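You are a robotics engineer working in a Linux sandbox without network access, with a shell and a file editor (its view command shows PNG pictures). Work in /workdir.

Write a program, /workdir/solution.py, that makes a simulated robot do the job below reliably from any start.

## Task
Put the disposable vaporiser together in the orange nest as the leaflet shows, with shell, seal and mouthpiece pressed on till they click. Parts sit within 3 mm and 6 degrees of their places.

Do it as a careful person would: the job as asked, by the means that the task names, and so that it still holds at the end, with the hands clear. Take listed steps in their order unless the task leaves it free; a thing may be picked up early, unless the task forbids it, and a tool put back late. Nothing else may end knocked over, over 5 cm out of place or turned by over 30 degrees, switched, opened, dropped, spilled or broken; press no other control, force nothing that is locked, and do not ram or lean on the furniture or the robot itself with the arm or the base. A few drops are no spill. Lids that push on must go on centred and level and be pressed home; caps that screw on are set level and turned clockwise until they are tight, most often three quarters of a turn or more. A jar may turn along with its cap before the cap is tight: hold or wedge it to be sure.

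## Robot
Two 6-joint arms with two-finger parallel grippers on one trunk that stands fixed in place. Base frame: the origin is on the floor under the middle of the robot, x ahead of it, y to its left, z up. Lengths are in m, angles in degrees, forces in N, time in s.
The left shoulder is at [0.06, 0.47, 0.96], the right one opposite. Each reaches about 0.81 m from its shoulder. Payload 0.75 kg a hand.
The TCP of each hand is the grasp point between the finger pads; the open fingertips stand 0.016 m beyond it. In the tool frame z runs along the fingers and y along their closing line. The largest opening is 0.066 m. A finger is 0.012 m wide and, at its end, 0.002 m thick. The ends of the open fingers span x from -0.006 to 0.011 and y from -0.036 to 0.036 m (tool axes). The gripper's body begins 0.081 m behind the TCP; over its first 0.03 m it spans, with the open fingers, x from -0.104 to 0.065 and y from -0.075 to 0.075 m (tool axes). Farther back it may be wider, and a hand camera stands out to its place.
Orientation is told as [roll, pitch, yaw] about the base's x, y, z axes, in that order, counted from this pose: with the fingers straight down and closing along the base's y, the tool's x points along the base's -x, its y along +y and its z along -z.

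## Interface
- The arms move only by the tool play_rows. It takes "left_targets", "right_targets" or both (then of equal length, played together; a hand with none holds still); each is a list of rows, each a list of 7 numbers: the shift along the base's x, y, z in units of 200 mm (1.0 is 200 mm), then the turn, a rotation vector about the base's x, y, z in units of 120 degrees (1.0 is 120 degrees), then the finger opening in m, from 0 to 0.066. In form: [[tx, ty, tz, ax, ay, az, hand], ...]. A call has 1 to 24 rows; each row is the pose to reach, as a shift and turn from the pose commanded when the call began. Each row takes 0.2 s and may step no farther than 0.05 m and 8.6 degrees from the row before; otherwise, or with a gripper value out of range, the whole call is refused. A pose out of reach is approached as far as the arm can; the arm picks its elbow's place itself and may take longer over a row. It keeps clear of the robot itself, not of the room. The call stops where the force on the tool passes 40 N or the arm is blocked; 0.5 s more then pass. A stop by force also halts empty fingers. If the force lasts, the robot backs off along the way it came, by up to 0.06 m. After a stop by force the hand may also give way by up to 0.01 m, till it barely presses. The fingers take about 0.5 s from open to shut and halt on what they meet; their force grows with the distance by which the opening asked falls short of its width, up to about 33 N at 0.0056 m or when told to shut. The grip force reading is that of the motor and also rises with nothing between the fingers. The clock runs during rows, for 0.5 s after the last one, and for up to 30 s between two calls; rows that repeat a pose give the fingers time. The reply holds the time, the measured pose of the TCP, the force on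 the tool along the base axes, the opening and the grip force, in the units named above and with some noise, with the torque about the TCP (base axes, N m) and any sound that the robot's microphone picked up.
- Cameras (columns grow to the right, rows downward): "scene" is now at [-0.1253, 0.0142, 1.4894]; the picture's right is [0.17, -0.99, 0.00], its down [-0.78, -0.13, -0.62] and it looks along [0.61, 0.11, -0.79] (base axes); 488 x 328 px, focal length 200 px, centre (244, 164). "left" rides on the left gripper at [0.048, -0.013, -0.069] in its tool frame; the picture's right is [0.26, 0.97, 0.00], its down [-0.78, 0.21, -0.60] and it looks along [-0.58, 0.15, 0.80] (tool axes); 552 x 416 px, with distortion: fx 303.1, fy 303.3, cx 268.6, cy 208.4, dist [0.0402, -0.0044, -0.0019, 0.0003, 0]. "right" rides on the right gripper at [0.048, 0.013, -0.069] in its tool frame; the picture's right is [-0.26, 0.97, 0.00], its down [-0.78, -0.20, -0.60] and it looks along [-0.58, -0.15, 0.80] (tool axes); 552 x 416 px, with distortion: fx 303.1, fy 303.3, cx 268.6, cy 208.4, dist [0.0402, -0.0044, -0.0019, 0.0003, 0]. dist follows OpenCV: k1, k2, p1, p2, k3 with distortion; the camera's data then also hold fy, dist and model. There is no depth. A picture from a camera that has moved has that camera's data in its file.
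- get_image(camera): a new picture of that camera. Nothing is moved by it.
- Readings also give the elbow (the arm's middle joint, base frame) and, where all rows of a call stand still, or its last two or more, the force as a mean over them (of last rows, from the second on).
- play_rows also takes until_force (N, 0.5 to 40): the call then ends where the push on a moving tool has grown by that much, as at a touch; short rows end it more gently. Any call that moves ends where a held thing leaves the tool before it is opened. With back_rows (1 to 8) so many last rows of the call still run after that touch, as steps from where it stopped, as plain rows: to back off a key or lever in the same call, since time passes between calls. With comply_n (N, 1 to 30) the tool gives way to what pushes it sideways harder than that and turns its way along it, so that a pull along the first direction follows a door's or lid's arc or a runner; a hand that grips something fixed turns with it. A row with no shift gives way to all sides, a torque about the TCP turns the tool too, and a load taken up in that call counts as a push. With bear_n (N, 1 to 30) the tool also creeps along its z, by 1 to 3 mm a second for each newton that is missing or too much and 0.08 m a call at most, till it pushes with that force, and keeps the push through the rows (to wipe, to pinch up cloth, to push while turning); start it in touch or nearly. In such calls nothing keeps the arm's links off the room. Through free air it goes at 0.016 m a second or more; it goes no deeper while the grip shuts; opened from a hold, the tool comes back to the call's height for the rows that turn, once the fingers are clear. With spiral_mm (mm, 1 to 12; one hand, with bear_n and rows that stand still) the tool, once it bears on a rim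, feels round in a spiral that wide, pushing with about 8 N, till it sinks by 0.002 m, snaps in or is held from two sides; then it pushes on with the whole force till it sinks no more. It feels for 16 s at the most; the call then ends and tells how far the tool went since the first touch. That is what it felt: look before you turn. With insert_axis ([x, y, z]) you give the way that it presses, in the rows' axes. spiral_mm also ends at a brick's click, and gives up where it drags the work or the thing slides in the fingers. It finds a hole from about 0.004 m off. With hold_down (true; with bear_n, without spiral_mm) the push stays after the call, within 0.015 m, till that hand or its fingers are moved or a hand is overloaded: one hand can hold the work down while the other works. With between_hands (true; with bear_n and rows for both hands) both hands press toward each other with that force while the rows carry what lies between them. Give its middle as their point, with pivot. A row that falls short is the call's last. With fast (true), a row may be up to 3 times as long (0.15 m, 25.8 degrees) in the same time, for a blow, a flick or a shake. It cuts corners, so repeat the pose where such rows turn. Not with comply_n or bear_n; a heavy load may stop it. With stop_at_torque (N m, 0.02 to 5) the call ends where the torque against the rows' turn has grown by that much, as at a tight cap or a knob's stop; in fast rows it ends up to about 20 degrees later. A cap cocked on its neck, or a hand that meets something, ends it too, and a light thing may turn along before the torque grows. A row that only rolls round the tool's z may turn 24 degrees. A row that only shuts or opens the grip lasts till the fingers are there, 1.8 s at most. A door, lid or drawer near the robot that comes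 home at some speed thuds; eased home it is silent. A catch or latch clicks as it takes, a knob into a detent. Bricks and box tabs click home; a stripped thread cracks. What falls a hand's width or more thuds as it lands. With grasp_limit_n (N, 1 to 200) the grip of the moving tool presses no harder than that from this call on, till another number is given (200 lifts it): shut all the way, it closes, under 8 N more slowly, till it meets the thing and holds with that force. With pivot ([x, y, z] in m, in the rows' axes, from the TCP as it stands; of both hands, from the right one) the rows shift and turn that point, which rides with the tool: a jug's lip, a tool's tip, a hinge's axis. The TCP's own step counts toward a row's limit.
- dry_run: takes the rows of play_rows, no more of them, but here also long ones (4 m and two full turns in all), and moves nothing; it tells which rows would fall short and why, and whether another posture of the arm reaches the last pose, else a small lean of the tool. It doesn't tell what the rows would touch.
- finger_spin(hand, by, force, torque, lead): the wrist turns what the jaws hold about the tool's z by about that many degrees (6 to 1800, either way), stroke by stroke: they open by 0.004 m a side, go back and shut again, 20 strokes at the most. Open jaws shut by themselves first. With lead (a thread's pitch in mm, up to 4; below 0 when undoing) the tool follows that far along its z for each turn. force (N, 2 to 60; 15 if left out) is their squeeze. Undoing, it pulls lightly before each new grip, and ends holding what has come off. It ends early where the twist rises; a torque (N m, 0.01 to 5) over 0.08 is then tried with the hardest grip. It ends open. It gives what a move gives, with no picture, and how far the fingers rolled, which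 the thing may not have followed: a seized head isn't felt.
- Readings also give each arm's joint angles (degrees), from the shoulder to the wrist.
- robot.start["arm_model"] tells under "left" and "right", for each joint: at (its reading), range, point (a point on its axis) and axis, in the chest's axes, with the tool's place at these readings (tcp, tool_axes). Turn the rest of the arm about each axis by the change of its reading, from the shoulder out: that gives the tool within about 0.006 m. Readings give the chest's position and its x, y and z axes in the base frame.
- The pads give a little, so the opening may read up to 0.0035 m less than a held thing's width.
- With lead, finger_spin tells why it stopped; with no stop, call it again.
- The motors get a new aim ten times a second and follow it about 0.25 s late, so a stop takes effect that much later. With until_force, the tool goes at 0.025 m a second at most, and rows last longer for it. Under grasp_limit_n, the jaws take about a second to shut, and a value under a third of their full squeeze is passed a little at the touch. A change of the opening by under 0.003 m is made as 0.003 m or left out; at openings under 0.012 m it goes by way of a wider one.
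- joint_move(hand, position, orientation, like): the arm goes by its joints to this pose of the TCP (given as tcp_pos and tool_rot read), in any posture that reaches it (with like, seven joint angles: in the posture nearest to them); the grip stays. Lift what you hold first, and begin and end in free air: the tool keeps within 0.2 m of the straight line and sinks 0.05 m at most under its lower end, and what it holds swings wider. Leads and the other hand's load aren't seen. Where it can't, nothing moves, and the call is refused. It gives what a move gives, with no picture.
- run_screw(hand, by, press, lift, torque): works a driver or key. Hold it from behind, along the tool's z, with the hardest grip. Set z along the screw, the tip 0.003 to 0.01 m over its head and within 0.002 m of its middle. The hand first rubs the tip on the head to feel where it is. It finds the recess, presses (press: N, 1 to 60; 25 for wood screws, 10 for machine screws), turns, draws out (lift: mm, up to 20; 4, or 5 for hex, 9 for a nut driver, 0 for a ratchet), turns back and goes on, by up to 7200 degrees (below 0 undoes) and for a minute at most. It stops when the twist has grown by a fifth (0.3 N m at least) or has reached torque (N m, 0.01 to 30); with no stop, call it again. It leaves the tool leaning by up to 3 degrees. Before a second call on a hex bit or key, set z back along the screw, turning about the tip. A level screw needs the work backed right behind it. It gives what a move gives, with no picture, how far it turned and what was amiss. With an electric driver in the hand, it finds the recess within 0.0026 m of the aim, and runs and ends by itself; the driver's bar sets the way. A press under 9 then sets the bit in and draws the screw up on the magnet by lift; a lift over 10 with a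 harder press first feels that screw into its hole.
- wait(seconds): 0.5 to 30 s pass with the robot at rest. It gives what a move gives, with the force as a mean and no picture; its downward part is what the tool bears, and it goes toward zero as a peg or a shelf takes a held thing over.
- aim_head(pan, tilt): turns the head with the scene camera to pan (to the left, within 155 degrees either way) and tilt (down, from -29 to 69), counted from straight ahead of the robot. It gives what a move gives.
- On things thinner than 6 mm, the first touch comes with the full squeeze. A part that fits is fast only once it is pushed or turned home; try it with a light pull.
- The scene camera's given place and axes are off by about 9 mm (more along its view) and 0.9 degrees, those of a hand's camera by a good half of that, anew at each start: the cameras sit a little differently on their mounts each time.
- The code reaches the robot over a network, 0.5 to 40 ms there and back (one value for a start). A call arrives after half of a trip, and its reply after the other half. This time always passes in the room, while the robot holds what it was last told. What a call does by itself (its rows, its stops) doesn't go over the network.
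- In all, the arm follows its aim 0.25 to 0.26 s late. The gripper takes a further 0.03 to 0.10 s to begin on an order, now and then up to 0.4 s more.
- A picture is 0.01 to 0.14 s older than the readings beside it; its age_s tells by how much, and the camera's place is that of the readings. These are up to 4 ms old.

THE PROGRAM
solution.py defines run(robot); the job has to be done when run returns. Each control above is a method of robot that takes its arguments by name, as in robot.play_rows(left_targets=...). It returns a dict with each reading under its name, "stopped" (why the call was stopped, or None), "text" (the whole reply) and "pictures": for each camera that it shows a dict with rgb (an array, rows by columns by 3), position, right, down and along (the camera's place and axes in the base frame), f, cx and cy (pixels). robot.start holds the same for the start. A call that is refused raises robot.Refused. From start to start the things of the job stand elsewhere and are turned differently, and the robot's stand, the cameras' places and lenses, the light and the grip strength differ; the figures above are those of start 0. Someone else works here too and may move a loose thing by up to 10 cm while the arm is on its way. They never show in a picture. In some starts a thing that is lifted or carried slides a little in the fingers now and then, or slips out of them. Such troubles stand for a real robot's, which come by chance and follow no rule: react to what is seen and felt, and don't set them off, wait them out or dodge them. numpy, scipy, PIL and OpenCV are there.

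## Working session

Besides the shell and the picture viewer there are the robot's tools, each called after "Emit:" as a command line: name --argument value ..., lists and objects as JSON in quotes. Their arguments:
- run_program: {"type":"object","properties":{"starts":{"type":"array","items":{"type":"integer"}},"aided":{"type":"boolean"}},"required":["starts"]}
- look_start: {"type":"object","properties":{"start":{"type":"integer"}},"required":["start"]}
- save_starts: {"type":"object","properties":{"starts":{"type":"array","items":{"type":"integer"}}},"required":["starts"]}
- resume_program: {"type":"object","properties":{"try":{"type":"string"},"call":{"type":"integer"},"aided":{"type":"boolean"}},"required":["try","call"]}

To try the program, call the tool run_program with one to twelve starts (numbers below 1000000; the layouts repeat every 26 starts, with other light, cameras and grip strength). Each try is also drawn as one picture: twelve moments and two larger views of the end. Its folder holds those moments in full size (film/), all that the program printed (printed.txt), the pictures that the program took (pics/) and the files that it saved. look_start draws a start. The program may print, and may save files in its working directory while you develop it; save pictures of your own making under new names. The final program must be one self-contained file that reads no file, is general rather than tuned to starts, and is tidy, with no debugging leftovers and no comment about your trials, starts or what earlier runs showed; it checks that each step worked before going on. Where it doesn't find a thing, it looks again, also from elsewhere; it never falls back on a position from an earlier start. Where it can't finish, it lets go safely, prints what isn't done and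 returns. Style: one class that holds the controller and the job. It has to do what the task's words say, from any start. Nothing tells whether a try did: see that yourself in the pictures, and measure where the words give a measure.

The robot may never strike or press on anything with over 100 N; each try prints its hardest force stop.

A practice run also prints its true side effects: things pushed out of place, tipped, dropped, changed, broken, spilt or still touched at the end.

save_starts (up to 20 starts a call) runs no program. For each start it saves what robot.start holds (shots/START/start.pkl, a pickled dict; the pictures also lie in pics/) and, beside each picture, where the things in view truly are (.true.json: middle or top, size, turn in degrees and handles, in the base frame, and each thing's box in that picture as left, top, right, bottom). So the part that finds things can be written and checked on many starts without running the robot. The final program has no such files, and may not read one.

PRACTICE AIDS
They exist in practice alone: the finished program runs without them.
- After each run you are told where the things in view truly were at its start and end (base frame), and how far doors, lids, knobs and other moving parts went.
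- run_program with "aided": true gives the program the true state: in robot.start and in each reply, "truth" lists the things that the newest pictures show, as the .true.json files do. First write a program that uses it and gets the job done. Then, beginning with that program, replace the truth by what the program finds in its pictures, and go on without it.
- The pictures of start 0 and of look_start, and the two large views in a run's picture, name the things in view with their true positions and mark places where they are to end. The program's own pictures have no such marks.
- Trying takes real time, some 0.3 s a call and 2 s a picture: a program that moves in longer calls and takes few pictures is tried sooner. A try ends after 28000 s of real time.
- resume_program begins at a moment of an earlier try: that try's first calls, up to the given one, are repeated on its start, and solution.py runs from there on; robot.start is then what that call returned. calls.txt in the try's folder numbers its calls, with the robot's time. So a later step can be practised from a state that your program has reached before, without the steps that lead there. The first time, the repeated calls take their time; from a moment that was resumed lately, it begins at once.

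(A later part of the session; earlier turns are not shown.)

Emit:
run_program --starts '[52012,52013,52014,52015,52016,52017,52018,52019,52020,52021,52022,52023]'

```text
start 52012: the program ran to its end; ended at 754 s after 381 calls; force stops 0; side effects: none; picture: runs/035_start52012/film.png
truly, at the start (base frame, m): end cap middle [0.303, -0.005, 0.768], turned -36.0 degrees; filled core middle [0.42, 0.21, 0.806], turned -90.0 degrees; teal shell middle [0.322, -0.154, 0.772], turned 127.0 degrees; top seal middle [0.3, 0.154, 0.771], turned 53.0 degrees; mouthpiece middle [0.418, -0.036, 0.771], turned 123.0 degrees; belt stop key middle [0.54, -0.085, 0.825], slid to -0.0 (shut 0.0, open 0.005); belt start key middle [0.54, -0.022, 0.825], slid to -0.0 (shut 0.0, open 0.005); counter zero key middle [0.54, -0.148, 0.825], slid to -0.0 (shut 0.0, open 0.005); emergency stop middle [0.533, -0.225, 0.843], slid to -0.0 (shut 0.0, open 0.009); belt speed dial middle [0.648, -0.098, 0.825], turned to 70.0 degrees (shut 0.0, open 140.0); main switch of the belt middle [0.648, -0.022, 0.825], turned to 90.0 degrees (shut 0.0, open 90.0); bench lamp switch middle [0.648, -0.174, 0.825], turned to 90.0 degrees (shut 0.0, open 90.0); call lamp switch middle [0.648, -0.25, 0.825], turned to 0.0 degrees (shut 0.0, open 90.0); reject bin middle [0.61, 0.15, 0.802], turned -90.0 degrees; test key middle [0.519, -0.397, 0.81], slid to -0.0 (shut 0.0, open 0.005); top right parts cabinet drawer middle [0.725, 0.324, 0.929], slid to 0.0 (shut 0.0, open 0.125)
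truly, at the end (base frame, m): end cap middle [0.43, 0.08, 0.774], turned -90.0 degrees; teal shell middle [0.43, 0.08, 0.811], turned 90.0 degrees; mouthpiece middle [0.43, 0.08, 0.868], turned 90.0 degrees; test key middle [0.519, -0.397, 0.81], slid to -0.0 (shut 0.0, open 0.005); tester power switch middle [0.573, -0.397, 0.81], turned to 90.0 degrees (shut 0.0, open 90.0); emergency stop middle [0.533, -0.225, 0.843], slid to -0.0 (shut 0.0, open 0.009); top third parts cabinet drawer middle [0.725, 0.421, 0.929], slid to 0.0 (shut 0.0, open 0.125); call lamp switch middle [0.648, -0.25, 0.825], turned to 0.0 degrees (shut 0.0, open 90.0)
truly, parts that move: belt stop key slides from 0 (shut) to 5 (open) mm: -0 at the start, -0 to -0 on the way, -0 at the end; belt start key slides from 0 (shut) to 5 (open) mm: -0 at the start, -0 to -0 on the way, -0 at the end; counter zero key slides from 0 (shut) to 5 (open) mm: -0 at the start, -0 to -0 on the way, -0 at the end; emergency stop slides from 0 (shut) to 9 (open) mm: -0 at the start, -0 to -0 on the way, -0 at the end; belt speed dial turns from 0 (shut) to 140 (open) degrees: 70 at the start, 70 to 70 on the way, 70 at the end; main switch of the belt turns from 0 (shut) to 90 (open) degrees: 90 at the start, 90 to 90 on the way, 90 at the end; bench lamp switch turns from 0 (shut) to 90 (open) degrees: 90 at the start, 90 to 90 on the way, 90 at the end; call lamp switch turns from 0 (shut) to 90 (open) degrees: 0 at the start, 0 to 0 on the way, 0 at the end
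The vaporiser is put together.

start 52013: the program ran to its end; ended at 990 s after 387 calls; force stops 0; side effects: none; picture: runs/035_start52013/film.png
truly, at the start (base frame, m): end cap middle [0.301, 0.201, 0.768], turned -85.0 degrees; filled core middle [0.42, 0.26, 0.806], turned -90.0 degrees; teal shell middle [0.421, 0.01, 0.772], turned -130.0 degrees; top seal middle [0.356, 0.181, 0.771], turned 113.0 degrees; mouthpiece middle [0.351, -0.094, 0.771], turned -109.0 degrees; belt stop key middle [0.54, -0.035, 0.825], slid to -0.0 (shut 0.0, open 0.005); belt start key middle [0.54, 0.028, 0.825], slid to -0.0 (shut 0.0, open 0.005); counter zero key middle [0.54, -0.098, 0.825], slid to -0.0 (shut 0.0, open 0.005); emergency stop middle [0.533, -0.175, 0.843], slid to -0.0 (shut 0.0, open 0.009); main switch of the belt middle [0.648, 0.028, 0.825], turned to 90.0 degrees (shut 0.0, open 90.0); belt speed dial middle [0.648, -0.048, 0.825], turned to 70.0 degrees (shut 0.0, open 140.0); reject bin middle [0.61, 0.2, 0.802], turned -90.0 degrees; bench lamp switch middle [0.648, -0.124, 0.825], turned to 90.0 degrees (shut 0.0, open 90.0); call lamp switch middle [0.648, -0.2, 0.825], turned to 0.0 degrees (shut 0.0, open 90.0); test key middle [0.519, -0.347, 0.81], slid to -0.0 (shut 0.0, open 0.005); top right parts cabinet drawer middle [0.725, 0.374, 0.929], slid to 0.0 (shut 0.0, open 0.125)
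truly, at the end (base frame, m): filled core middle [0.41, 0.129, 0.812], turned -90.0 degrees; teal shell middle [0.468, 0.132, 0.789], turned 89.0 degrees; top seal middle [0.356, 0.181, 0.771], turned 113.0 degrees; mouthpiece middle [0.351, -0.094, 0.771], turned -109.0 degrees; test key middle [0.519, -0.347, 0.81], slid to -0.0 (shut 0.0, open 0.005); tester power switch middle [0.573, -0.347, 0.81], turned to 90.0 degrees (shut 0.0, open 90.0); emergency stop middle [0.533, -0.175, 0.843], slid to -0.0 (shut 0.0, open 0.009); top right parts cabinet drawer middle [0.725, 0.374, 0.929], slid to 0.0 (shut 0.0, open 0.125); top third parts cabinet drawer middle [0.725, 0.471, 0.929], slid to 0.0 (shut 0.0, open 0.125)
truly, parts that move: belt stop key slides from 0 (shut) to 5 (open) mm: -0 at the start, -0 to -0 on the way, -0 at the end; belt start key slides from 0 (shut) to 5 (open) mm: -0 at the start, -0 to -0 on the way, -0 at the end; counter zero key slides from 0 (shut) to 5 (open) mm: -0 at the start, -0 to -0 on the way, -0 at the end; emergency stop slides from 0 (shut) to 9 (open) mm: -0 at the start, -0 to -0 on the way, -0 at the end; main switch of the belt turns from 0 (shut) to 90 (open) degrees: 90 at the start, 90 to 90 on the way, 90 at the end; belt speed dial turns from 0 (shut) to 140 (open) degrees: 70 at the start, 70 to 70 on the way, 70 at the end; bench lamp switch turns from 0 (shut) to 90 (open) degrees: 90 at the start, 90 to 90 on the way, 90 at the end; call lamp switch turns from 0 (shut) to 90 (open) degrees: 0 at the start, 0 to 0 on the way, 0 at the end
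Stopped, as the shell could not be found.
Not fitted: shell, seal, mouthpiece.

start 52014: the program ran to its end; ended at 953 s after 421 calls; force stops 0; side effects: none; picture: runs/035_start52014/film.png
truly, at the start (base frame, m): end cap middle [0.355, 0.026, 0.768], turned -130.0 degrees; filled core middle [0.42, 0.26, 0.806], turned -90.0 degrees; teal shell middle [0.45, -0.091, 0.772], turned -179.0 degrees; top seal middle [0.347, 0.116, 0.771], turned 99.0 degrees; mouthpiece middle [0.356, -0.058, 0.771], turned -33.0 degrees; counter zero key middle [0.54, -0.098, 0.825], slid to -0.0 (shut 0.0, open 0.005); emergency stop middle [0.533, -0.175, 0.843], slid to -0.0 (shut 0.0, open 0.009); belt stop key middle [0.54, -0.035, 0.825], slid to -0.0 (shut 0.0, open 0.005); belt start key middle [0.54, 0.028, 0.825], slid to -0.0 (shut 0.0, open 0.005); reject bin middle [0.61, 0.2, 0.802], turned -90.0 degrees; belt speed dial middle [0.648, -0.048, 0.825], turned to 70.0 degrees (shut 0.0, open 140.0); bench lamp switch middle [0.648, -0.124, 0.825], turned to 90.0 degrees (shut 0.0, open 90.0); main switch of the belt middle [0.648, 0.028, 0.825], turned to 90.0 degrees (shut 0.0, open 90.0); call lamp switch middle [0.648, -0.2, 0.825], turned to 0.0 degrees (shut 0.0, open 90.0); top right parts cabinet drawer middle [0.725, 0.374, 0.929], slid to 0.0 (shut 0.0, open 0.125); tester power switch middle [0.573, -0.347, 0.81], turned to 90.0 degrees (shut 0.0, open 90.0)
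truly, at the end (base frame, m): end cap middle [0.43, 0.13, 0.774], turned -89.0 degrees; teal shell middle [0.43, 0.13, 0.811], turned 90.0 degrees; mouthpiece middle [0.43, 0.13, 0.868], turned 90.0 degrees; test key middle [0.519, -0.347, 0.81], slid to -0.0 (shut 0.0, open 0.005); tester power switch middle [0.573, -0.347, 0.81], turned to 90.0 degrees (shut 0.0, open 90.0); emergency stop middle [0.533, -0.175, 0.843], slid to -0.0 (shut 0.0, open 0.009); top right parts cabinet drawer middle [0.725, 0.374, 0.929], slid to 0.0 (shut 0.0, open 0.125); top third parts cabinet drawer middle [0.725, 0.471, 0.929], slid to 0.0 (shut 0.0, open 0.125)
truly, parts that move: counter zero key slides from 0 (shut) to 5 (open) mm: -0 at the start, -0 to -0 on the way, -0 at the end; emergency stop slides from 0 (shut) to 9 (open) mm: -0 at the start, -0 to -0 on the way, -0 at the end; belt stop key slides from 0 (shut) to 5 (open) mm: -0 at the start, -0 to -0 on the way, -0 at the end; belt start key slides from 0 (shut) to 5 (open) mm: -0 at the start, -0 to -0 on the way, -0 at the end; belt speed dial turns from 0 (shut) to 140 (open) degrees: 70 at the start, 70 to 70 on the way, 70 at the end; bench lamp switch turns from 0 (shut) to 90 (open) degrees: 90 at the start, 90 to 90 on the way, 90 at the end; main switch of the belt turns from 0 (shut) to 90 (open) degrees: 90 at the start, 90 to 90 on the way, 90 at the end; call lamp switch turns from 0 (shut) to 90 (open) degrees: 0 at the start, 0 to 0 on the way, 0 at the end
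The vaporiser is put together.

start 52015: the program ran to its end; ended at 797 s after 410 calls; force stops 0; side effects: none; picture: runs/035_start52015/film.png
truly, at the start (base frame, m): end cap middle [0.427, -0.121, 0.768], turned 34.0 degrees; filled core middle [0.42, 0.21, 0.806], turned -90.0 degrees; teal shell middle [0.338, 0.114, 0.772], turned -83.0 degrees; top seal middle [0.399, -0.041, 0.771], turned 122.0 degrees; mouthpiece middle [0.295, 0.044, 0.771], turned -34.0 degrees; belt stop key middle [0.54, -0.085, 0.825], slid to -0.0 (shut 0.0, open 0.005); belt start key middle [0.54, -0.022, 0.825], slid to -0.0 (shut 0.0, open 0.005); counter zero key middle [0.54, -0.148, 0.825], slid to -0.0 (shut 0.0, open 0.005); emergency stop middle [0.533, -0.225, 0.843], slid to -0.0 (shut 0.0, open 0.009); belt speed dial middle [0.648, -0.098, 0.825], turned to 70.0 degrees (shut 0.0, open 140.0); main switch of the belt middle [0.648, -0.022, 0.825], turned to 90.0 degrees (shut 0.0, open 90.0); bench lamp switch middle [0.648, -0.174, 0.825], turned to 90.0 degrees (shut 0.0, open 90.0); call lamp switch middle [0.648, -0.25, 0.825], turned to 0.0 degrees (shut 0.0, open 90.0); reject bin middle [0.61, 0.15, 0.802], turned -90.0 degrees; top right parts cabinet drawer middle [0.725, 0.324, 0.929], slid to 0.0 (shut 0.0, open 0.125); tester power switch middle [0.573, -0.397, 0.81], turned to 90.0 degrees (shut 0.0, open 90.0)
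truly, at the end (base frame, m): end cap middle [0.43, 0.08, 0.774], turned 90.0 degrees; teal shell middle [0.43, 0.08, 0.811], turned 90.0 degrees; mouthpiece middle [0.43, 0.08, 0.868], turned 91.0 degrees; test key middle [0.519, -0.397, 0.81], slid to -0.0 (shut 0.0, open 0.005); tester power switch middle [0.573, -0.397, 0.81], turned to 90.0 degrees (shut 0.0, open 90.0); emergency stop middle [0.533, -0.225, 0.843], slid to -0.0 (shut 0.0, open 0.009); counter zero key middle [0.54, -0.148, 0.825], slid to -0.0 (shut 0.0, open 0.005); top third parts cabinet drawer middle [0.725, 0.421, 0.929], slid to 0.0 (shut 0.0, open 0.125); call lamp switch middle [0.648, -0.25, 0.825], turned to 0.0 degrees (shut 0.0, open 90.0)
truly, parts that move: belt stop key slides from 0 (shut) to 5 (open) mm: -0 at the start, -0 to -0 on the way, -0 at the end; belt start key slides from 0 (shut) to 5 (open) mm: -0 at the start, -0 to -0 on the way, -0 at the end; counter zero key slides from 0 (shut) to 5 (open) mm: -0 at the start, -0 to -0 on the way, -0 at the end; emergency stop slides from 0 (shut) to 9 (open) mm: -0 at the start, -0 to -0 on the way, -0 at the end; belt speed dial turns from 0 (shut) to 140 (open) degrees: 70 at the start, 70 to 70 on the way, 70 at the end; main switch of the belt turns from 0 (shut) to 90 (open) degrees: 90 at the start, 90 to 90 on the way, 90 at the end; bench lamp switch turns from 0 (shut) to 90 (open) degrees: 90 at the start, 90 to 90 on the way, 90 at the end; call lamp switch turns from 0 (shut) to 90 (open) degrees: 0 at the start, 0 to 0 on the way, 0 at the end
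The vaporiser is put together.

start 52016: the program ran to its end; ended at 1017 s after 527 calls; force stops 0; side effects: none; picture: runs/035_start52016/film.png
truly, at the start (base frame, m): end cap middle [0.347, 0.167, 0.768], turned -176.0 degrees; filled core middle [0.42, 0.21, 0.806], turned -90.0 degrees; teal shell middle [0.444, -0.245, 0.772], turned -154.0 degrees; top seal middle [0.273, -0.105, 0.771], turned 64.0 degrees; mouthpiece middle [0.36, -0.109, 0.771], turned -13.0 degrees; emergency stop middle [0.533, -0.225, 0.843], slid to -0.0 (shut 0.0, open 0.009); counter zero key middle [0.54, -0.148, 0.825], slid to -0.0 (shut 0.0, open 0.005); belt stop key middle [0.54, -0.085, 0.825], slid to -0.0 (shut 0.0, open 0.005); belt start key middle [0.54, -0.022, 0.825], slid to -0.0 (shut 0.0, open 0.005); bench lamp switch middle [0.648, -0.174, 0.825], turned to 90.0 degrees (shut 0.0, open 90.0); belt speed dial middle [0.648, -0.098, 0.825], turned to 70.0 degrees (shut 0.0, open 140.0); reject bin middle [0.61, 0.15, 0.802], turned -90.0 degrees; call lamp switch middle [0.648, -0.25, 0.825], turned to 0.0 degrees (shut 0.0, open 90.0); main switch of the belt middle [0.648, -0.022, 0.825], turned to 90.0 degrees (shut 0.0, open 90.0); tester power switch middle [0.573, -0.397, 0.81], turned to 90.0 degrees (shut 0.0, open 90.0)
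truly, at the end (base frame, m): end cap middle [0.43, 0.08, 0.774], turned 90.0 degrees; teal shell middle [0.43, 0.08, 0.811], turned 89.0 degrees; mouthpiece middle [0.43, 0.08, 0.868], turned 90.0 degrees; test key middle [0.519, -0.397, 0.81], slid to -0.0 (shut 0.0, open 0.005); tester power switch middle [0.573, -0.397, 0.81], turned to 90.0 degrees (shut 0.0, open 90.0); emergency stop middle [0.533, -0.225, 0.843], slid to -0.0 (shut 0.0, open 0.009); top third parts cabinet drawer middle [0.725, 0.421, 0.929], slid to 0.0 (shut 0.0, open 0.125); call lamp switch middle [0.648, -0.25, 0.825], turned to 0.0 degrees (shut 0.0, open 90.0)
truly, parts that move: emergency stop slides from 0 (shut) to 9 (open) mm: -0 at the start, -0 to -0 on the way, -0 at the end; counter zero key slides from 0 (shut) to 5 (open) mm: -0 at the start, -0 to -0 on the way, -0 at the end; belt stop key slides from 0 (shut) to 5 (open) mm: -0 at the start, -0 to -0 on the way, -0 at the end; belt start key slides from 0 (shut) to 5 (open) mm: -0 at the start, -0 to -0 on the way, -0 at the end; bench lamp switch turns from 0 (shut) to 90 (open) degrees: 90 at the start, 90 to 90 on the way, 90 at the end; belt speed dial turns from 0 (shut) to 140 (open) degrees: 70 at the start, 70 to 70 on the way, 70 at the end; call lamp switch turns from 0 (shut) to 90 (open) degrees: 0 at the start, 0 to 0 on the way, 0 at the end; main switch of the belt turns from 0 (shut) to 90 (open) degrees: 90 at the start, 90 to 90 on the way, 90 at the end
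The vaporiser is put together.

start 52017: the program ran to its end; ended at 688 s after 356 calls; force stops 0; side effects: none; picture: runs/035_start52017/film.png
truly, at the start (base frame, m): end cap middle [0.368, 0.135, 0.768], turned 18.0 degrees; filled core middle [0.47, 0.21, 0.806], turned -90.0 degrees; teal shell middle [0.381, -0.082, 0.772], turned 43.0 degrees; top seal middle [0.409, 0.07, 0.771], turned -22.0 degrees; mouthpiece middle [0.36, 0.0, 0.771], turned 173.0 degrees; belt stop key middle [0.59, -0.085, 0.825], slid to -0.0 (shut 0.0, open 0.005); counter zero key middle [0.59, -0.148, 0.825], slid to -0.0 (shut 0.0, open 0.005); emergency stop middle [0.583, -0.225, 0.843], slid to -0.0 (shut 0.0, open 0.009); belt start key middle [0.59, -0.022, 0.825], slid to -0.0 (shut 0.0, open 0.005); belt speed dial middle [0.698, -0.098, 0.825], turned to 70.0 degrees (shut 0.0, open 140.0); bench lamp switch middle [0.698, -0.174, 0.825], turned to 90.0 degrees (shut 0.0, open 90.0); reject bin middle [0.66, 0.15, 0.802], turned -90.0 degrees; main switch of the belt middle [0.698, -0.022, 0.825], turned to 90.0 degrees (shut 0.0, open 90.0); test key middle [0.569, -0.397, 0.81], slid to -0.0 (shut 0.0, open 0.005); call lamp switch middle [0.698, -0.25, 0.825], turned to 0.0 degrees (shut 0.0, open 90.0); tester power switch middle [0.623, -0.397, 0.81], turned to 90.0 degrees (shut 0.0, open 90.0)
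truly, at the end (base frame, m): end cap middle [0.48, 0.08, 0.774], turned -90.0 degrees; teal shell middle [0.48, 0.08, 0.811], turned 90.0 degrees; mouthpiece middle [0.48, 0.08, 0.868], turned 91.0 degrees; test key middle [0.569, -0.397, 0.81], slid to -0.0 (shut 0.0, open 0.005); emergency stop middle [0.583, -0.225, 0.843], slid to -0.0 (shut 0.0, open 0.009); tester power switch middle [0.623, -0.397, 0.81], turned to 90.0 degrees (shut 0.0, open 90.0)
truly, parts that move: belt stop key slides from 0 (shut) to 5 (open) mm: -0 at the start, -0 to -0 on the way, -0 at the end; counter zero key slides from 0 (shut) to 5 (open) mm: -0 at the start, -0 to -0 on the way, -0 at the end; emergency stop slides from 0 (shut) to 9 (open) mm: -0 at the start, -0 to -0 on the way, -0 at the end; belt start key slides from 0 (shut) to 5 (open) mm: -0 at the start, -0 to -0 on the way, -0 at the end; belt speed dial turns from 0 (shut) to 140 (open) degrees: 70 at the start, 70 to 70 on the way, 70 at the end; bench lamp switch turns from 0 (shut) to 90 (open) degrees: 90 at the start, 90 to 90 on the way, 90 at the end; main switch of the belt turns from 0 (shut) to 90 (open) degrees: 90 at the start, 90 to 90 on the way, 90 at the end; test key slides from 0 (shut) to 5 (open) mm: -0 at the start, -0 to -0 on the way, -0 at the end
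The vaporiser is put together.

start 52018: the program ran to its end; ended at 726 s after 371 calls; force stops 0; side effects: none; picture: runs/035_start52018/film.png
truly, at the start (base frame, m): end cap middle [0.273, 0.023, 0.768], turned -69.0 degrees; filled core middle [0.42, 0.21, 0.806], turned -90.0 degrees; teal shell middle [0.369, -0.164, 0.772], turned 9.0 degrees; top seal middle [0.375, 0.02, 0.771], turned -9.0 degrees; mouthpiece middle [0.364, 0.108, 0.771], turned -7.0 degrees; belt stop key middle [0.54, -0.085, 0.825], slid to -0.0 (shut 0.0, open 0.005); belt start key middle [0.54, -0.022, 0.825], slid to -0.0 (shut 0.0, open 0.005); counter zero key middle [0.54, -0.148, 0.825], slid to -0.0 (shut 0.0, open 0.005); emergency stop middle [0.533, -0.225, 0.843], slid to -0.0 (shut 0.0, open 0.009); reject bin middle [0.61, 0.15, 0.802], turned -90.0 degrees; top right parts cabinet drawer middle [0.725, 0.324, 0.929], slid to 0.0 (shut 0.0, open 0.125); belt speed dial middle [0.648, -0.098, 0.825], turned to 70.0 degrees (shut 0.0, open 140.0); middle right parts cabinet drawer middle [0.725, 0.324, 0.858], slid to 0.0 (shut 0.0, open 0.125); top third parts cabinet drawer middle [0.725, 0.421, 0.929], slid to 0.0 (shut 0.0, open 0.125); main switch of the belt middle [0.648, -0.022, 0.825], turned to 90.0 degrees (shut 0.0, open 90.0); bench lamp switch middle [0.648, -0.174, 0.825], turned to 90.0 degrees (shut 0.0, open 90.0)
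truly, at the end (base frame, m): end cap middle [0.43, 0.08, 0.774], turned -90.0 degrees; teal shell middle [0.43, 0.08, 0.811], turned 89.0 degrees; mouthpiece middle [0.43, 0.08, 0.868], turned 89.0 degrees; test key middle [0.519, -0.397, 0.81], slid to -0.0 (shut 0.0, open 0.005); tester power switch middle [0.573, -0.397, 0.81], turned to 90.0 degrees (shut 0.0, open 90.0); emergency stop middle [0.533, -0.225, 0.843], slid to -0.0 (shut 0.0, open 0.009); counter zero key middle [0.54, -0.148, 0.825], slid to -0.0 (shut 0.0, open 0.005); top third parts cabinet drawer middle [0.725, 0.421, 0.929], slid to 0.0 (shut 0.0, open 0.125); call lamp switch middle [0.648, -0.25, 0.825], turned to 0.0 degrees (shut 0.0, open 90.0); top second parts cabinet drawer middle [0.725, 0.519, 0.929], slid to 0.0 (shut 0.0, open 0.125)
truly, parts that move: belt stop key slides from 0 (shut) to 5 (open) mm: -0 at the start, -0 to -0 on the way, -0 at the end; belt start key slides from 0 (shut) to 5 (open) mm: -0 at the start, -0 to -0 on the way, -0 at the end; counter zero key slides from 0 (shut) to 5 (open) mm: -0 at the start, -0 to -0 on the way, -0 at the end; emergency stop slides from 0 (shut) to 9 (open) mm: -0 at the start, -0 to -0 on the way, -0 at the end; top right parts cabinet drawer slides from 0 (shut) to 125 (open) mm: 0 at the start, 0 to 0 on the way, 0 at the end; belt speed dial turns from 0 (shut) to 140 (open) degrees: 70 at the start, 70 to 70 on the way, 70 at the end; middle right parts cabinet drawer slides from 0 (shut) to 125 (open) mm: 0 at the start, 0 to 0 on the way, 0 at the end; top third parts cabinet drawer slides from 0 (shut) to 125 (open) mm: 0 at the start, 0 to 0 on the way, 0 at the end
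The vaporiser is put together.

start 52019: the program ran to its end; ended at 728 s after 375 calls; force stops 0; side effects: none; picture: runs/035_start52019/film.png
truly, at the start (base frame, m): end cap middle [0.255, 0.256, 0.768], turned 124.0 degrees; filled core middle [0.42, 0.21, 0.806], turned -90.0 degrees; teal shell middle [0.415, -0.011, 0.776], turned 157.0 degrees; top seal middle [0.307, 0.26, 0.771], turned -88.0 degrees; mouthpiece middle [0.331, -0.038, 0.771], turned 173.0 degrees; belt start key middle [0.54, -0.022, 0.825], slid to -0.0 (shut 0.0, open 0.005); belt stop key middle [0.54, -0.085, 0.825], slid to -0.0 (shut 0.0, open 0.005); counter zero key middle [0.54, -0.148, 0.825], slid to -0.0 (shut 0.0, open 0.005); emergency stop middle [0.533, -0.225, 0.843], slid to -0.0 (shut 0.0, open 0.009); top right parts cabinet drawer middle [0.725, 0.324, 0.929], slid to 0.0 (shut 0.0, open 0.125); main switch of the belt middle [0.648, -0.022, 0.825], turned to 90.0 degrees (shut 0.0, open 90.0); reject bin middle [0.61, 0.15, 0.802], turned -90.0 degrees; belt speed dial middle [0.648, -0.098, 0.825], turned to 70.0 degrees (shut 0.0, open 140.0); top third parts cabinet drawer middle [0.725, 0.421, 0.929], slid to 0.0 (shut 0.0, open 0.125); middle right parts cabinet drawer middle [0.725, 0.324, 0.858], slid to 0.0 (shut 0.0, open 0.125); bench lamp switch middle [0.648, -0.174, 0.825], turned to 90.0 degrees (shut 0.0, open 90.0)
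truly, at the end (base frame, m): end cap middle [0.43, 0.08, 0.774], turned 90.0 degrees; teal shell middle [0.43, 0.08, 0.811], turned 90.0 degrees; mouthpiece middle [0.43, 0.08, 0.868], turned 90.0 degrees; test key middle [0.519, -0.397, 0.81], slid to -0.0 (shut 0.0, open 0.005); tester power switch middle [0.573, -0.397, 0.81], turned to 90.0 degrees (shut 0.0, open 90.0); emergency stop middle [0.533, -0.225, 0.843], slid to -0.0 (shut 0.0, open 0.009); top third parts cabinet drawer middle [0.725, 0.421, 0.929], slid to 0.0 (shut 0.0, open 0.125); call lamp switch middle [0.648, -0.25, 0.825], turned to 0.0 degrees (shut 0.0, open 90.0)
truly, parts that move: belt start key slides from 0 (shut) to 5 (open) mm: -0 at the start, -0 to -0 on the way, -0 at the end; belt stop key slides from 0 (shut) to 5 (open) mm: -0 at the start, -0 to -0 on the way, -0 at the end; counter zero key slides from 0 (shut) to 5 (open) mm: -0 at the start, -0 to -0 on the way, -0 at the end; emergency stop slides from 0 (shut) to 9 (open) mm: -0 at the start, -0 to -0 on the way, -0 at the end; top right parts cabinet drawer slides from 0 (shut) to 125 (open) mm: 0 at the start, 0 to 0 on the way, 0 at the end; main switch of the belt turns from 0 (shut) to 90 (open) degrees: 90 at the start, 90 to 90 on the way, 90 at the end; belt speed dial turns from 0 (shut) to 140 (open) degrees: 70 at the start, 70 to 70 on the way, 70 at the end; top third parts cabinet drawer slides from 0 (shut) to 125 (open) mm: 0 at the start, 0 to 0 on the way, 0 at the end
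The vaporiser is put together.

start 52020: the program ran to its end; ended at 754 s after 398 calls; force stops 0; side effects: none; picture: runs/035_start52020/film.png
truly, at the start (base frame, m): end cap middle [0.324, 0.189, 0.768], turned 80.0 degrees; filled core middle [0.42, 0.21, 0.806], turned -90.0 degrees; teal shell middle [0.3, 0.083, 0.772], turned -49.0 degrees; top seal middle [0.465, 0.256, 0.771], turned -44.0 degrees; mouthpiece middle [0.437, -0.08, 0.771], turned -20.0 degrees; belt start key middle [0.54, -0.022, 0.825], slid to -0.0 (shut 0.0, open 0.005); belt stop key middle [0.54, -0.085, 0.825], slid to -0.0 (shut 0.0, open 0.005); counter zero key middle [0.54, -0.148, 0.825], slid to -0.0 (shut 0.0, open 0.005); emergency stop middle [0.533, -0.225, 0.843], slid to -0.0 (shut 0.0, open 0.009); main switch of the belt middle [0.648, -0.022, 0.825], turned to 90.0 degrees (shut 0.0, open 90.0); belt speed dial middle [0.648, -0.098, 0.825], turned to 70.0 degrees (shut 0.0, open 140.0); reject bin middle [0.61, 0.15, 0.802], turned -90.0 degrees; top right parts cabinet drawer middle [0.725, 0.324, 0.929], slid to 0.0 (shut 0.0, open 0.125); bench lamp switch middle [0.648, -0.174, 0.825], turned to 90.0 degrees (shut 0.0, open 90.0); top third parts cabinet drawer middle [0.725, 0.421, 0.929], slid to 0.0 (shut 0.0, open 0.125); middle right parts cabinet drawer middle [0.725, 0.324, 0.858], slid to 0.0 (shut 0.0, open 0.125)
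truly, at the end (base frame, m): end cap middle [0.43, 0.08, 0.774], turned -90.0 degrees; teal shell middle [0.43, 0.08, 0.811], turned 90.0 degrees; mouthpiece middle [0.43, 0.08, 0.868], turned 89.0 degrees; test key middle [0.519, -0.397, 0.81], slid to -0.0 (shut 0.0, open 0.005); tester power switch middle [0.573, -0.397, 0.81], turned to 90.0 degrees (shut 0.0, open 90.0); emergency stop middle [0.533, -0.225, 0.843], slid to -0.0 (shut 0.0, open 0.009); top third parts cabinet drawer middle [0.725, 0.421, 0.929], slid to 0.0 (shut 0.0, open 0.125); call lamp switch middle [0.648, -0.25, 0.825], turned to 0.0 degrees (shut 0.0, open 90.0); top second parts cabinet drawer middle [0.725, 0.519, 0.929], slid to 0.0 (shut 0.0, open 0.125); top right parts cabinet drawer middle [0.725, 0.324, 0.929], slid to 0.0 (shut 0.0, open 0.125)
truly, parts that move: belt start key slides from 0 (shut) to 5 (open) mm: -0 at the start, -0 to -0 on the way, -0 at the end; belt stop key slides from 0 (shut) to 5 (open) mm: -0 at the start, -0 to -0 on the way, -0 at the end; counter zero key slides from 0 (shut) to 5 (open) mm: -0 at the start, -0 to -0 on the way, -0 at the end; emergency stop slides from 0 (shut) to 9 (open) mm: -0 at the start, -0 to -0 on the way, -0 at the end; main switch of the belt turns from 0 (shut) to 90 (open) degrees: 90 at the start, 90 to 90 on the way, 90 at the end; belt speed dial turns from 0 (shut) to 140 (open) degrees: 70 at the start, 70 to 70 on the way, 70 at the end; top right parts cabinet drawer slides from 0 (shut) to 125 (open) mm: 0 at the start, 0 to 0 on the way, 0 at the end; bench lamp switch turns from 0 (shut) to 90 (open) degrees: 90 at the start, 90 to 90 on the way, 90 at the end
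The vaporiser is put together.

start 52021: the program ran to its end; ended at 1134 s after 554 calls; force stops 0; side effects: none; picture: runs/035_start52021/film.png
truly, at the start (base frame, m): end cap middle [0.531, 0.045, 0.768], turned 18.0 degrees; filled core middle [0.52, 0.26, 0.806], turned -90.0 degrees; teal shell middle [0.572, 0.265, 0.772], turned 24.0 degrees; top seal middle [0.438, -0.102, 0.771], turned 15.0 degrees; mouthpiece middle [0.432, -0.041, 0.771], turned -80.0 degrees; emergency stop middle [0.633, -0.175, 0.843], slid to -0.0 (shut 0.0, open 0.009); counter zero key middle [0.64, -0.098, 0.825], slid to -0.0 (shut 0.0, open 0.005); belt stop key middle [0.64, -0.035, 0.825], slid to -0.0 (shut 0.0, open 0.005); belt start key middle [0.64, 0.028, 0.825], slid to -0.0 (shut 0.0, open 0.005); reject bin middle [0.71, 0.2, 0.802], turned -90.0 degrees; test key middle [0.619, -0.347, 0.81], slid to -0.0 (shut 0.0, open 0.005)
truly, at the end (base frame, m): end cap middle [0.53, 0.13, 0.774], turned -90.0 degrees; teal shell middle [0.53, 0.13, 0.811], turned 90.0 degrees; mouthpiece middle [0.53, 0.13, 0.868], turned 90.0 degrees; test key middle [0.619, -0.347, 0.81], slid to -0.0 (shut 0.0, open 0.005); tester power switch middle [0.673, -0.347, 0.81], turned to 90.0 degrees (shut 0.0, open 90.0)
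truly, parts that move: emergency stop slides from 0 (shut) to 9 (open) mm: -0 at the start, -0 to -0 on the way, -0 at the end; counter zero key slides from 0 (shut) to 5 (open) mm: -0 at the start, -0 to -0 on the way, -0 at the end; belt stop key slides from 0 (shut) to 5 (open) mm: -0 at the start, -0 to -0 on the way, -0 at the end; belt start key slides from 0 (shut) to 5 (open) mm: -0 at the start, -0 to -0 on the way, -0 at the end; test key slides from 0 (shut) to 5 (open) mm: -0 at the start, -0 to -0 on the way, -0 at the end; tester power switch turns from 0 (shut) to 90 (open) degrees: 90 at the start, 90 to 90 on the way, 90 at the end; top right parts cabinet drawer slides from 0 (shut) to 125 (open) mm: 0 at the start, 0 to 0 on the way, 0 at the end; main switch of the belt turns from 0 (shut) to 90 (open) degrees: 90 at the start, 90 to 90 on the way, 90 at the end
The vaporiser is put together.

start 52022: the program ran to its end; ended at 812 s after 399 calls; force stops 0; side effects: none; picture: runs/035_start52022/film.png
truly, at the start (base frame, m): end cap middle [0.483, -0.134, 0.768], turned -119.0 degrees; filled core middle [0.47, 0.16, 0.806], turned -90.0 degrees; teal shell middle [0.376, -0.084, 0.772], turned 95.0 degrees; top seal middle [0.385, 0.005, 0.771], turned -97.0 degrees; mouthpiece middle [0.475, -0.063, 0.771], turned -83.0 degrees; emergency stop middle [0.583, -0.275, 0.843], slid to -0.0 (shut 0.0, open 0.009); counter zero key middle [0.59, -0.198, 0.825], slid to -0.0 (shut 0.0, open 0.005); belt stop key middle [0.59, -0.135, 0.825], slid to -0.0 (shut 0.0, open 0.005); belt start key middle [0.59, -0.072, 0.825], slid to -0.0 (shut 0.0, open 0.005); test key middle [0.569, -0.447, 0.81], slid to -0.0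 (shut 0.0, open 0.005); bench lamp switch middle [0.698, -0.224, 0.825], turned to 90.0 degrees (shut 0.0, open 90.0); belt speed dial middle [0.698, -0.148, 0.825], turned to 70.0 degrees (shut 0.0, open 140.0); call lamp switch middle [0.698, -0.3, 0.825], turned to 0.0 degrees (shut 0.0, open 90.0); main switch of the belt middle [0.698, -0.072, 0.825], turned to 90.0 degrees (shut 0.0, open 90.0); tester power switch middle [0.623, -0.447, 0.81], turned to 90.0 degrees (shut 0.0, open 90.0)
truly, at the end (base frame, m): end cap middle [0.48, 0.03, 0.774], turned -90.0 degrees; teal shell middle [0.48, 0.03, 0.811], turned 90.0 degrees; mouthpiece middle [0.48, 0.03, 0.868], turned 90.0 degrees; test key middle [0.569, -0.447, 0.81], slid to -0.0 (shut 0.0, open 0.005); emergency stop middle [0.583, -0.275, 0.843], slid to -0.0 (shut 0.0, open 0.009); tester power switch middle [0.623, -0.447, 0.81], turned to 90.0 degrees (shut 0.0, open 90.0)
truly, parts that move: emergency stop slides from 0 (shut) to 9 (open) mm: -0 at the start, -0 to -0 on the way, -0 at the end; counter zero key slides from 0 (shut) to 5 (open) mm: -0 at the start, -0 to -0 on the way, -0 at the end; belt stop key slides from 0 (shut) to 5 (open) mm: -0 at the start, -0 to -0 on the way, -0 at the end; belt start key slides from 0 (shut) to 5 (open) mm: -0 at the start, -0 to -0 on the way, -0 at the end; test key slides from 0 (shut) to 5 (open) mm: -0 at the start, -0 to -0 on the way, -0 at the end; bench lamp switch turns from 0 (shut) to 90 (open) degrees: 90 at the start, 90 to 90 on the way, 90 at the end; belt speed dial turns from 0 (shut) to 140 (open) degrees: 70 at the start, 70 to 70 on the way, 70 at the end; call lamp switch turns from 0 (shut) to 90 (open) degrees: 0 at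 the start, 0 to 0 on the way, 0 at the end
The vaporiser is put together.

start 52023: the program ran to its end; ended at 777 s after 398 calls; force stops 0; side effects: none; picture: runs/035_start52023/film.png
truly, at the start (base frame, m): end cap middle [0.363, 0.03, 0.768], turned 167.0 degrees; filled core middle [0.42, 0.21, 0.806], turned -90.0 degrees; teal shell middle [0.33, -0.145, 0.772], turned 101.0 degrees; top seal middle [0.351, 0.203, 0.771], turned 63.0 degrees; mouthpiece middle [0.297, -0.042, 0.771], turned -22.0 degrees; belt stop key middle [0.54, -0.085, 0.825], slid to -0.0 (shut 0.0, open 0.005); belt start key middle [0.54, -0.022, 0.825], slid to -0.0 (shut 0.0, open 0.005); counter zero key middle [0.54, -0.148, 0.825], slid to -0.0 (shut 0.0, open 0.005); emergency stop middle [0.533, -0.225, 0.843], slid to -0.0 (shut 0.0, open 0.009); reject bin middle [0.61, 0.15, 0.802], turned -90.0 degrees; top right parts cabinet drawer middle [0.725, 0.324, 0.929], slid to 0.0 (shut 0.0, open 0.125); main switch of the belt middle [0.648, -0.022, 0.825], turned to 90.0 degrees (shut 0.0, open 90.0); belt speed dial middle [0.648, -0.098, 0.825], turned to 70.0 degrees (shut 0.0, open 140.0); middle right parts cabinet drawer middle [0.725, 0.324, 0.858], slid to 0.0 (shut 0.0, open 0.125); top third parts cabinet drawer middle [0.725, 0.421, 0.929], slid to 0.0 (shut 0.0, open 0.125); bench lamp switch middle [0.648, -0.174, 0.825], turned to 90.0 degrees (shut 0.0, open 90.0)
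truly, at the end (base frame, m): end cap middle [0.43, 0.08, 0.774], turned 89.0 degrees; teal shell middle [0.43, 0.08, 0.811], turned 90.0 degrees; mouthpiece middle [0.43, 0.08, 0.868], turned 91.0 degrees; test key middle [0.519, -0.397, 0.81], slid to -0.0 (shut 0.0, open 0.005); tester power switch middle [0.573, -0.397, 0.81], turned to 90.0 degrees (shut 0.0, open 90.0); emergency stop middle [0.533, -0.225, 0.843], slid to -0.0 (shut 0.0, open 0.009); top third parts cabinet drawer middle [0.725, 0.421, 0.929], slid to 0.0 (shut 0.0, open 0.125); call lamp switch middle [0.648, -0.25, 0.825], turned to 0.0 degrees (shut 0.0, open 90.0)
truly, parts that move: belt stop key slides from 0 (shut) to 5 (open) mm: -0 at the start, -0 to -0 on the way, -0 at the end; belt start key slides from 0 (shut) to 5 (open) mm: -0 at the start, -0 to -0 on the way, -0 at the end; counter zero key slides from 0 (shut) to 5 (open) mm: -0 at the start, -0 to -0 on the way, -0 at the end; emergency stop slides from 0 (shut) to 9 (open) mm: -0 at the start, -0 to -0 on the way, -0 at the end; top right parts cabinet drawer slides from 0 (shut) to 125 (open) mm: 0 at the start, 0 to 0 on the way, 0 at the end; main switch of the belt turns from 0 (shut) to 90 (open) degrees: 90 at the start, 90 to 90 on the way, 90 at the end; belt speed dial turns from 0 (shut) to 140 (open) degrees: 70 at the start, 70 to 70 on the way, 70 at the end; middle right parts cabinet drawer slides from 0 (shut) to 125 (open) mm: 0 at the start, 0 to 0 on the way, 0 at the end
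The vaporiser is put together.
```

```bash
cd /workdir && cat up.py && ls runs/035_start52013 && wc -l runs/035_start52013/calls.txt && awk '{print substr($0,1,150)}' runs/035_start52013/calls.txt | sed -n 1,12p; for d in runs/035_*; do echo $d $(grep -c joint_move $d/calls.txt) $(grep -n joint_move $d/calls.txt | cut -d: -f1 | tr '\n' ' '); done
```

```text
# up.py run start from to : pictures of an unaided try by call number
import glob,cv2,numpy as np,os,sys
d='runs/%03d_start%d/'%(int(sys.argv[1]),int(sys.argv[2])); a,b=int(sys.argv[3]),int(sys.argv[4])
calls=[int(l.split()[0]) for l in open(d+'calls.txt') if 'get_image' in l]
P=sorted(glob.glob(d+'pics/*.png'),key=lambda f:int(os.path.basename(f).split('_')[0])); P=P[len(P)-len(calls):]
sel=[(c,p) for c,p in zip(calls,P) if a<=c<=b]; cols=3 if len(sel)<=9 else 4; s=1200/cols/552
print([(c,os.path.basename(p)) for c,p in sel]); ims=[]
for c,p in sel:
    im=cv2.resize(cv2.imread(p),None,fx=s,fy=s,interpolation=cv2.INTER_AREA); cv2.putText(im,str(c),(4,16),0,.6,(0,255,255),2); ims.append(im)
while len(ims)%cols: ims.append(ims[0]*0)
cv2.imwrite('v/a.png',np.vstack([np.hstack(ims[i:i+cols]) for i in range(0,len(ims),cols)]))
calls.txt
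film
film.png
pics
printed.txt
solution.py
387 runs/035_start52013/calls.txt
1 0.8 s joint_move
2 1.5 s joint_move
3 5.5 s play_rows
4 10.8 s play_rows
5 14.3 s play_rows
6 14.3 s get_image
7 14.7 s get_image
8 20.2 s play_rows
9 22.4 s play_rows
10 22.4 s get_image
11 27.9 s play_rows
12 30.1 s play_rows
runs/035_start52012 2 1 2
runs/035_start52013 2 1 2
runs/035_start52014 2 1 2
runs/035_start52015 2 1 2
runs/035_start52016 2 1 2
runs/035_start52017 2 1 2
runs/035_start52018 2 1 2
runs/035_start52019 2 1 2
runs/035_start52020 2 1 2
runs/035_start52021 4 1 2 331 355
runs/035_start52022 2 1 2
runs/035_start52023 2 1 2
```

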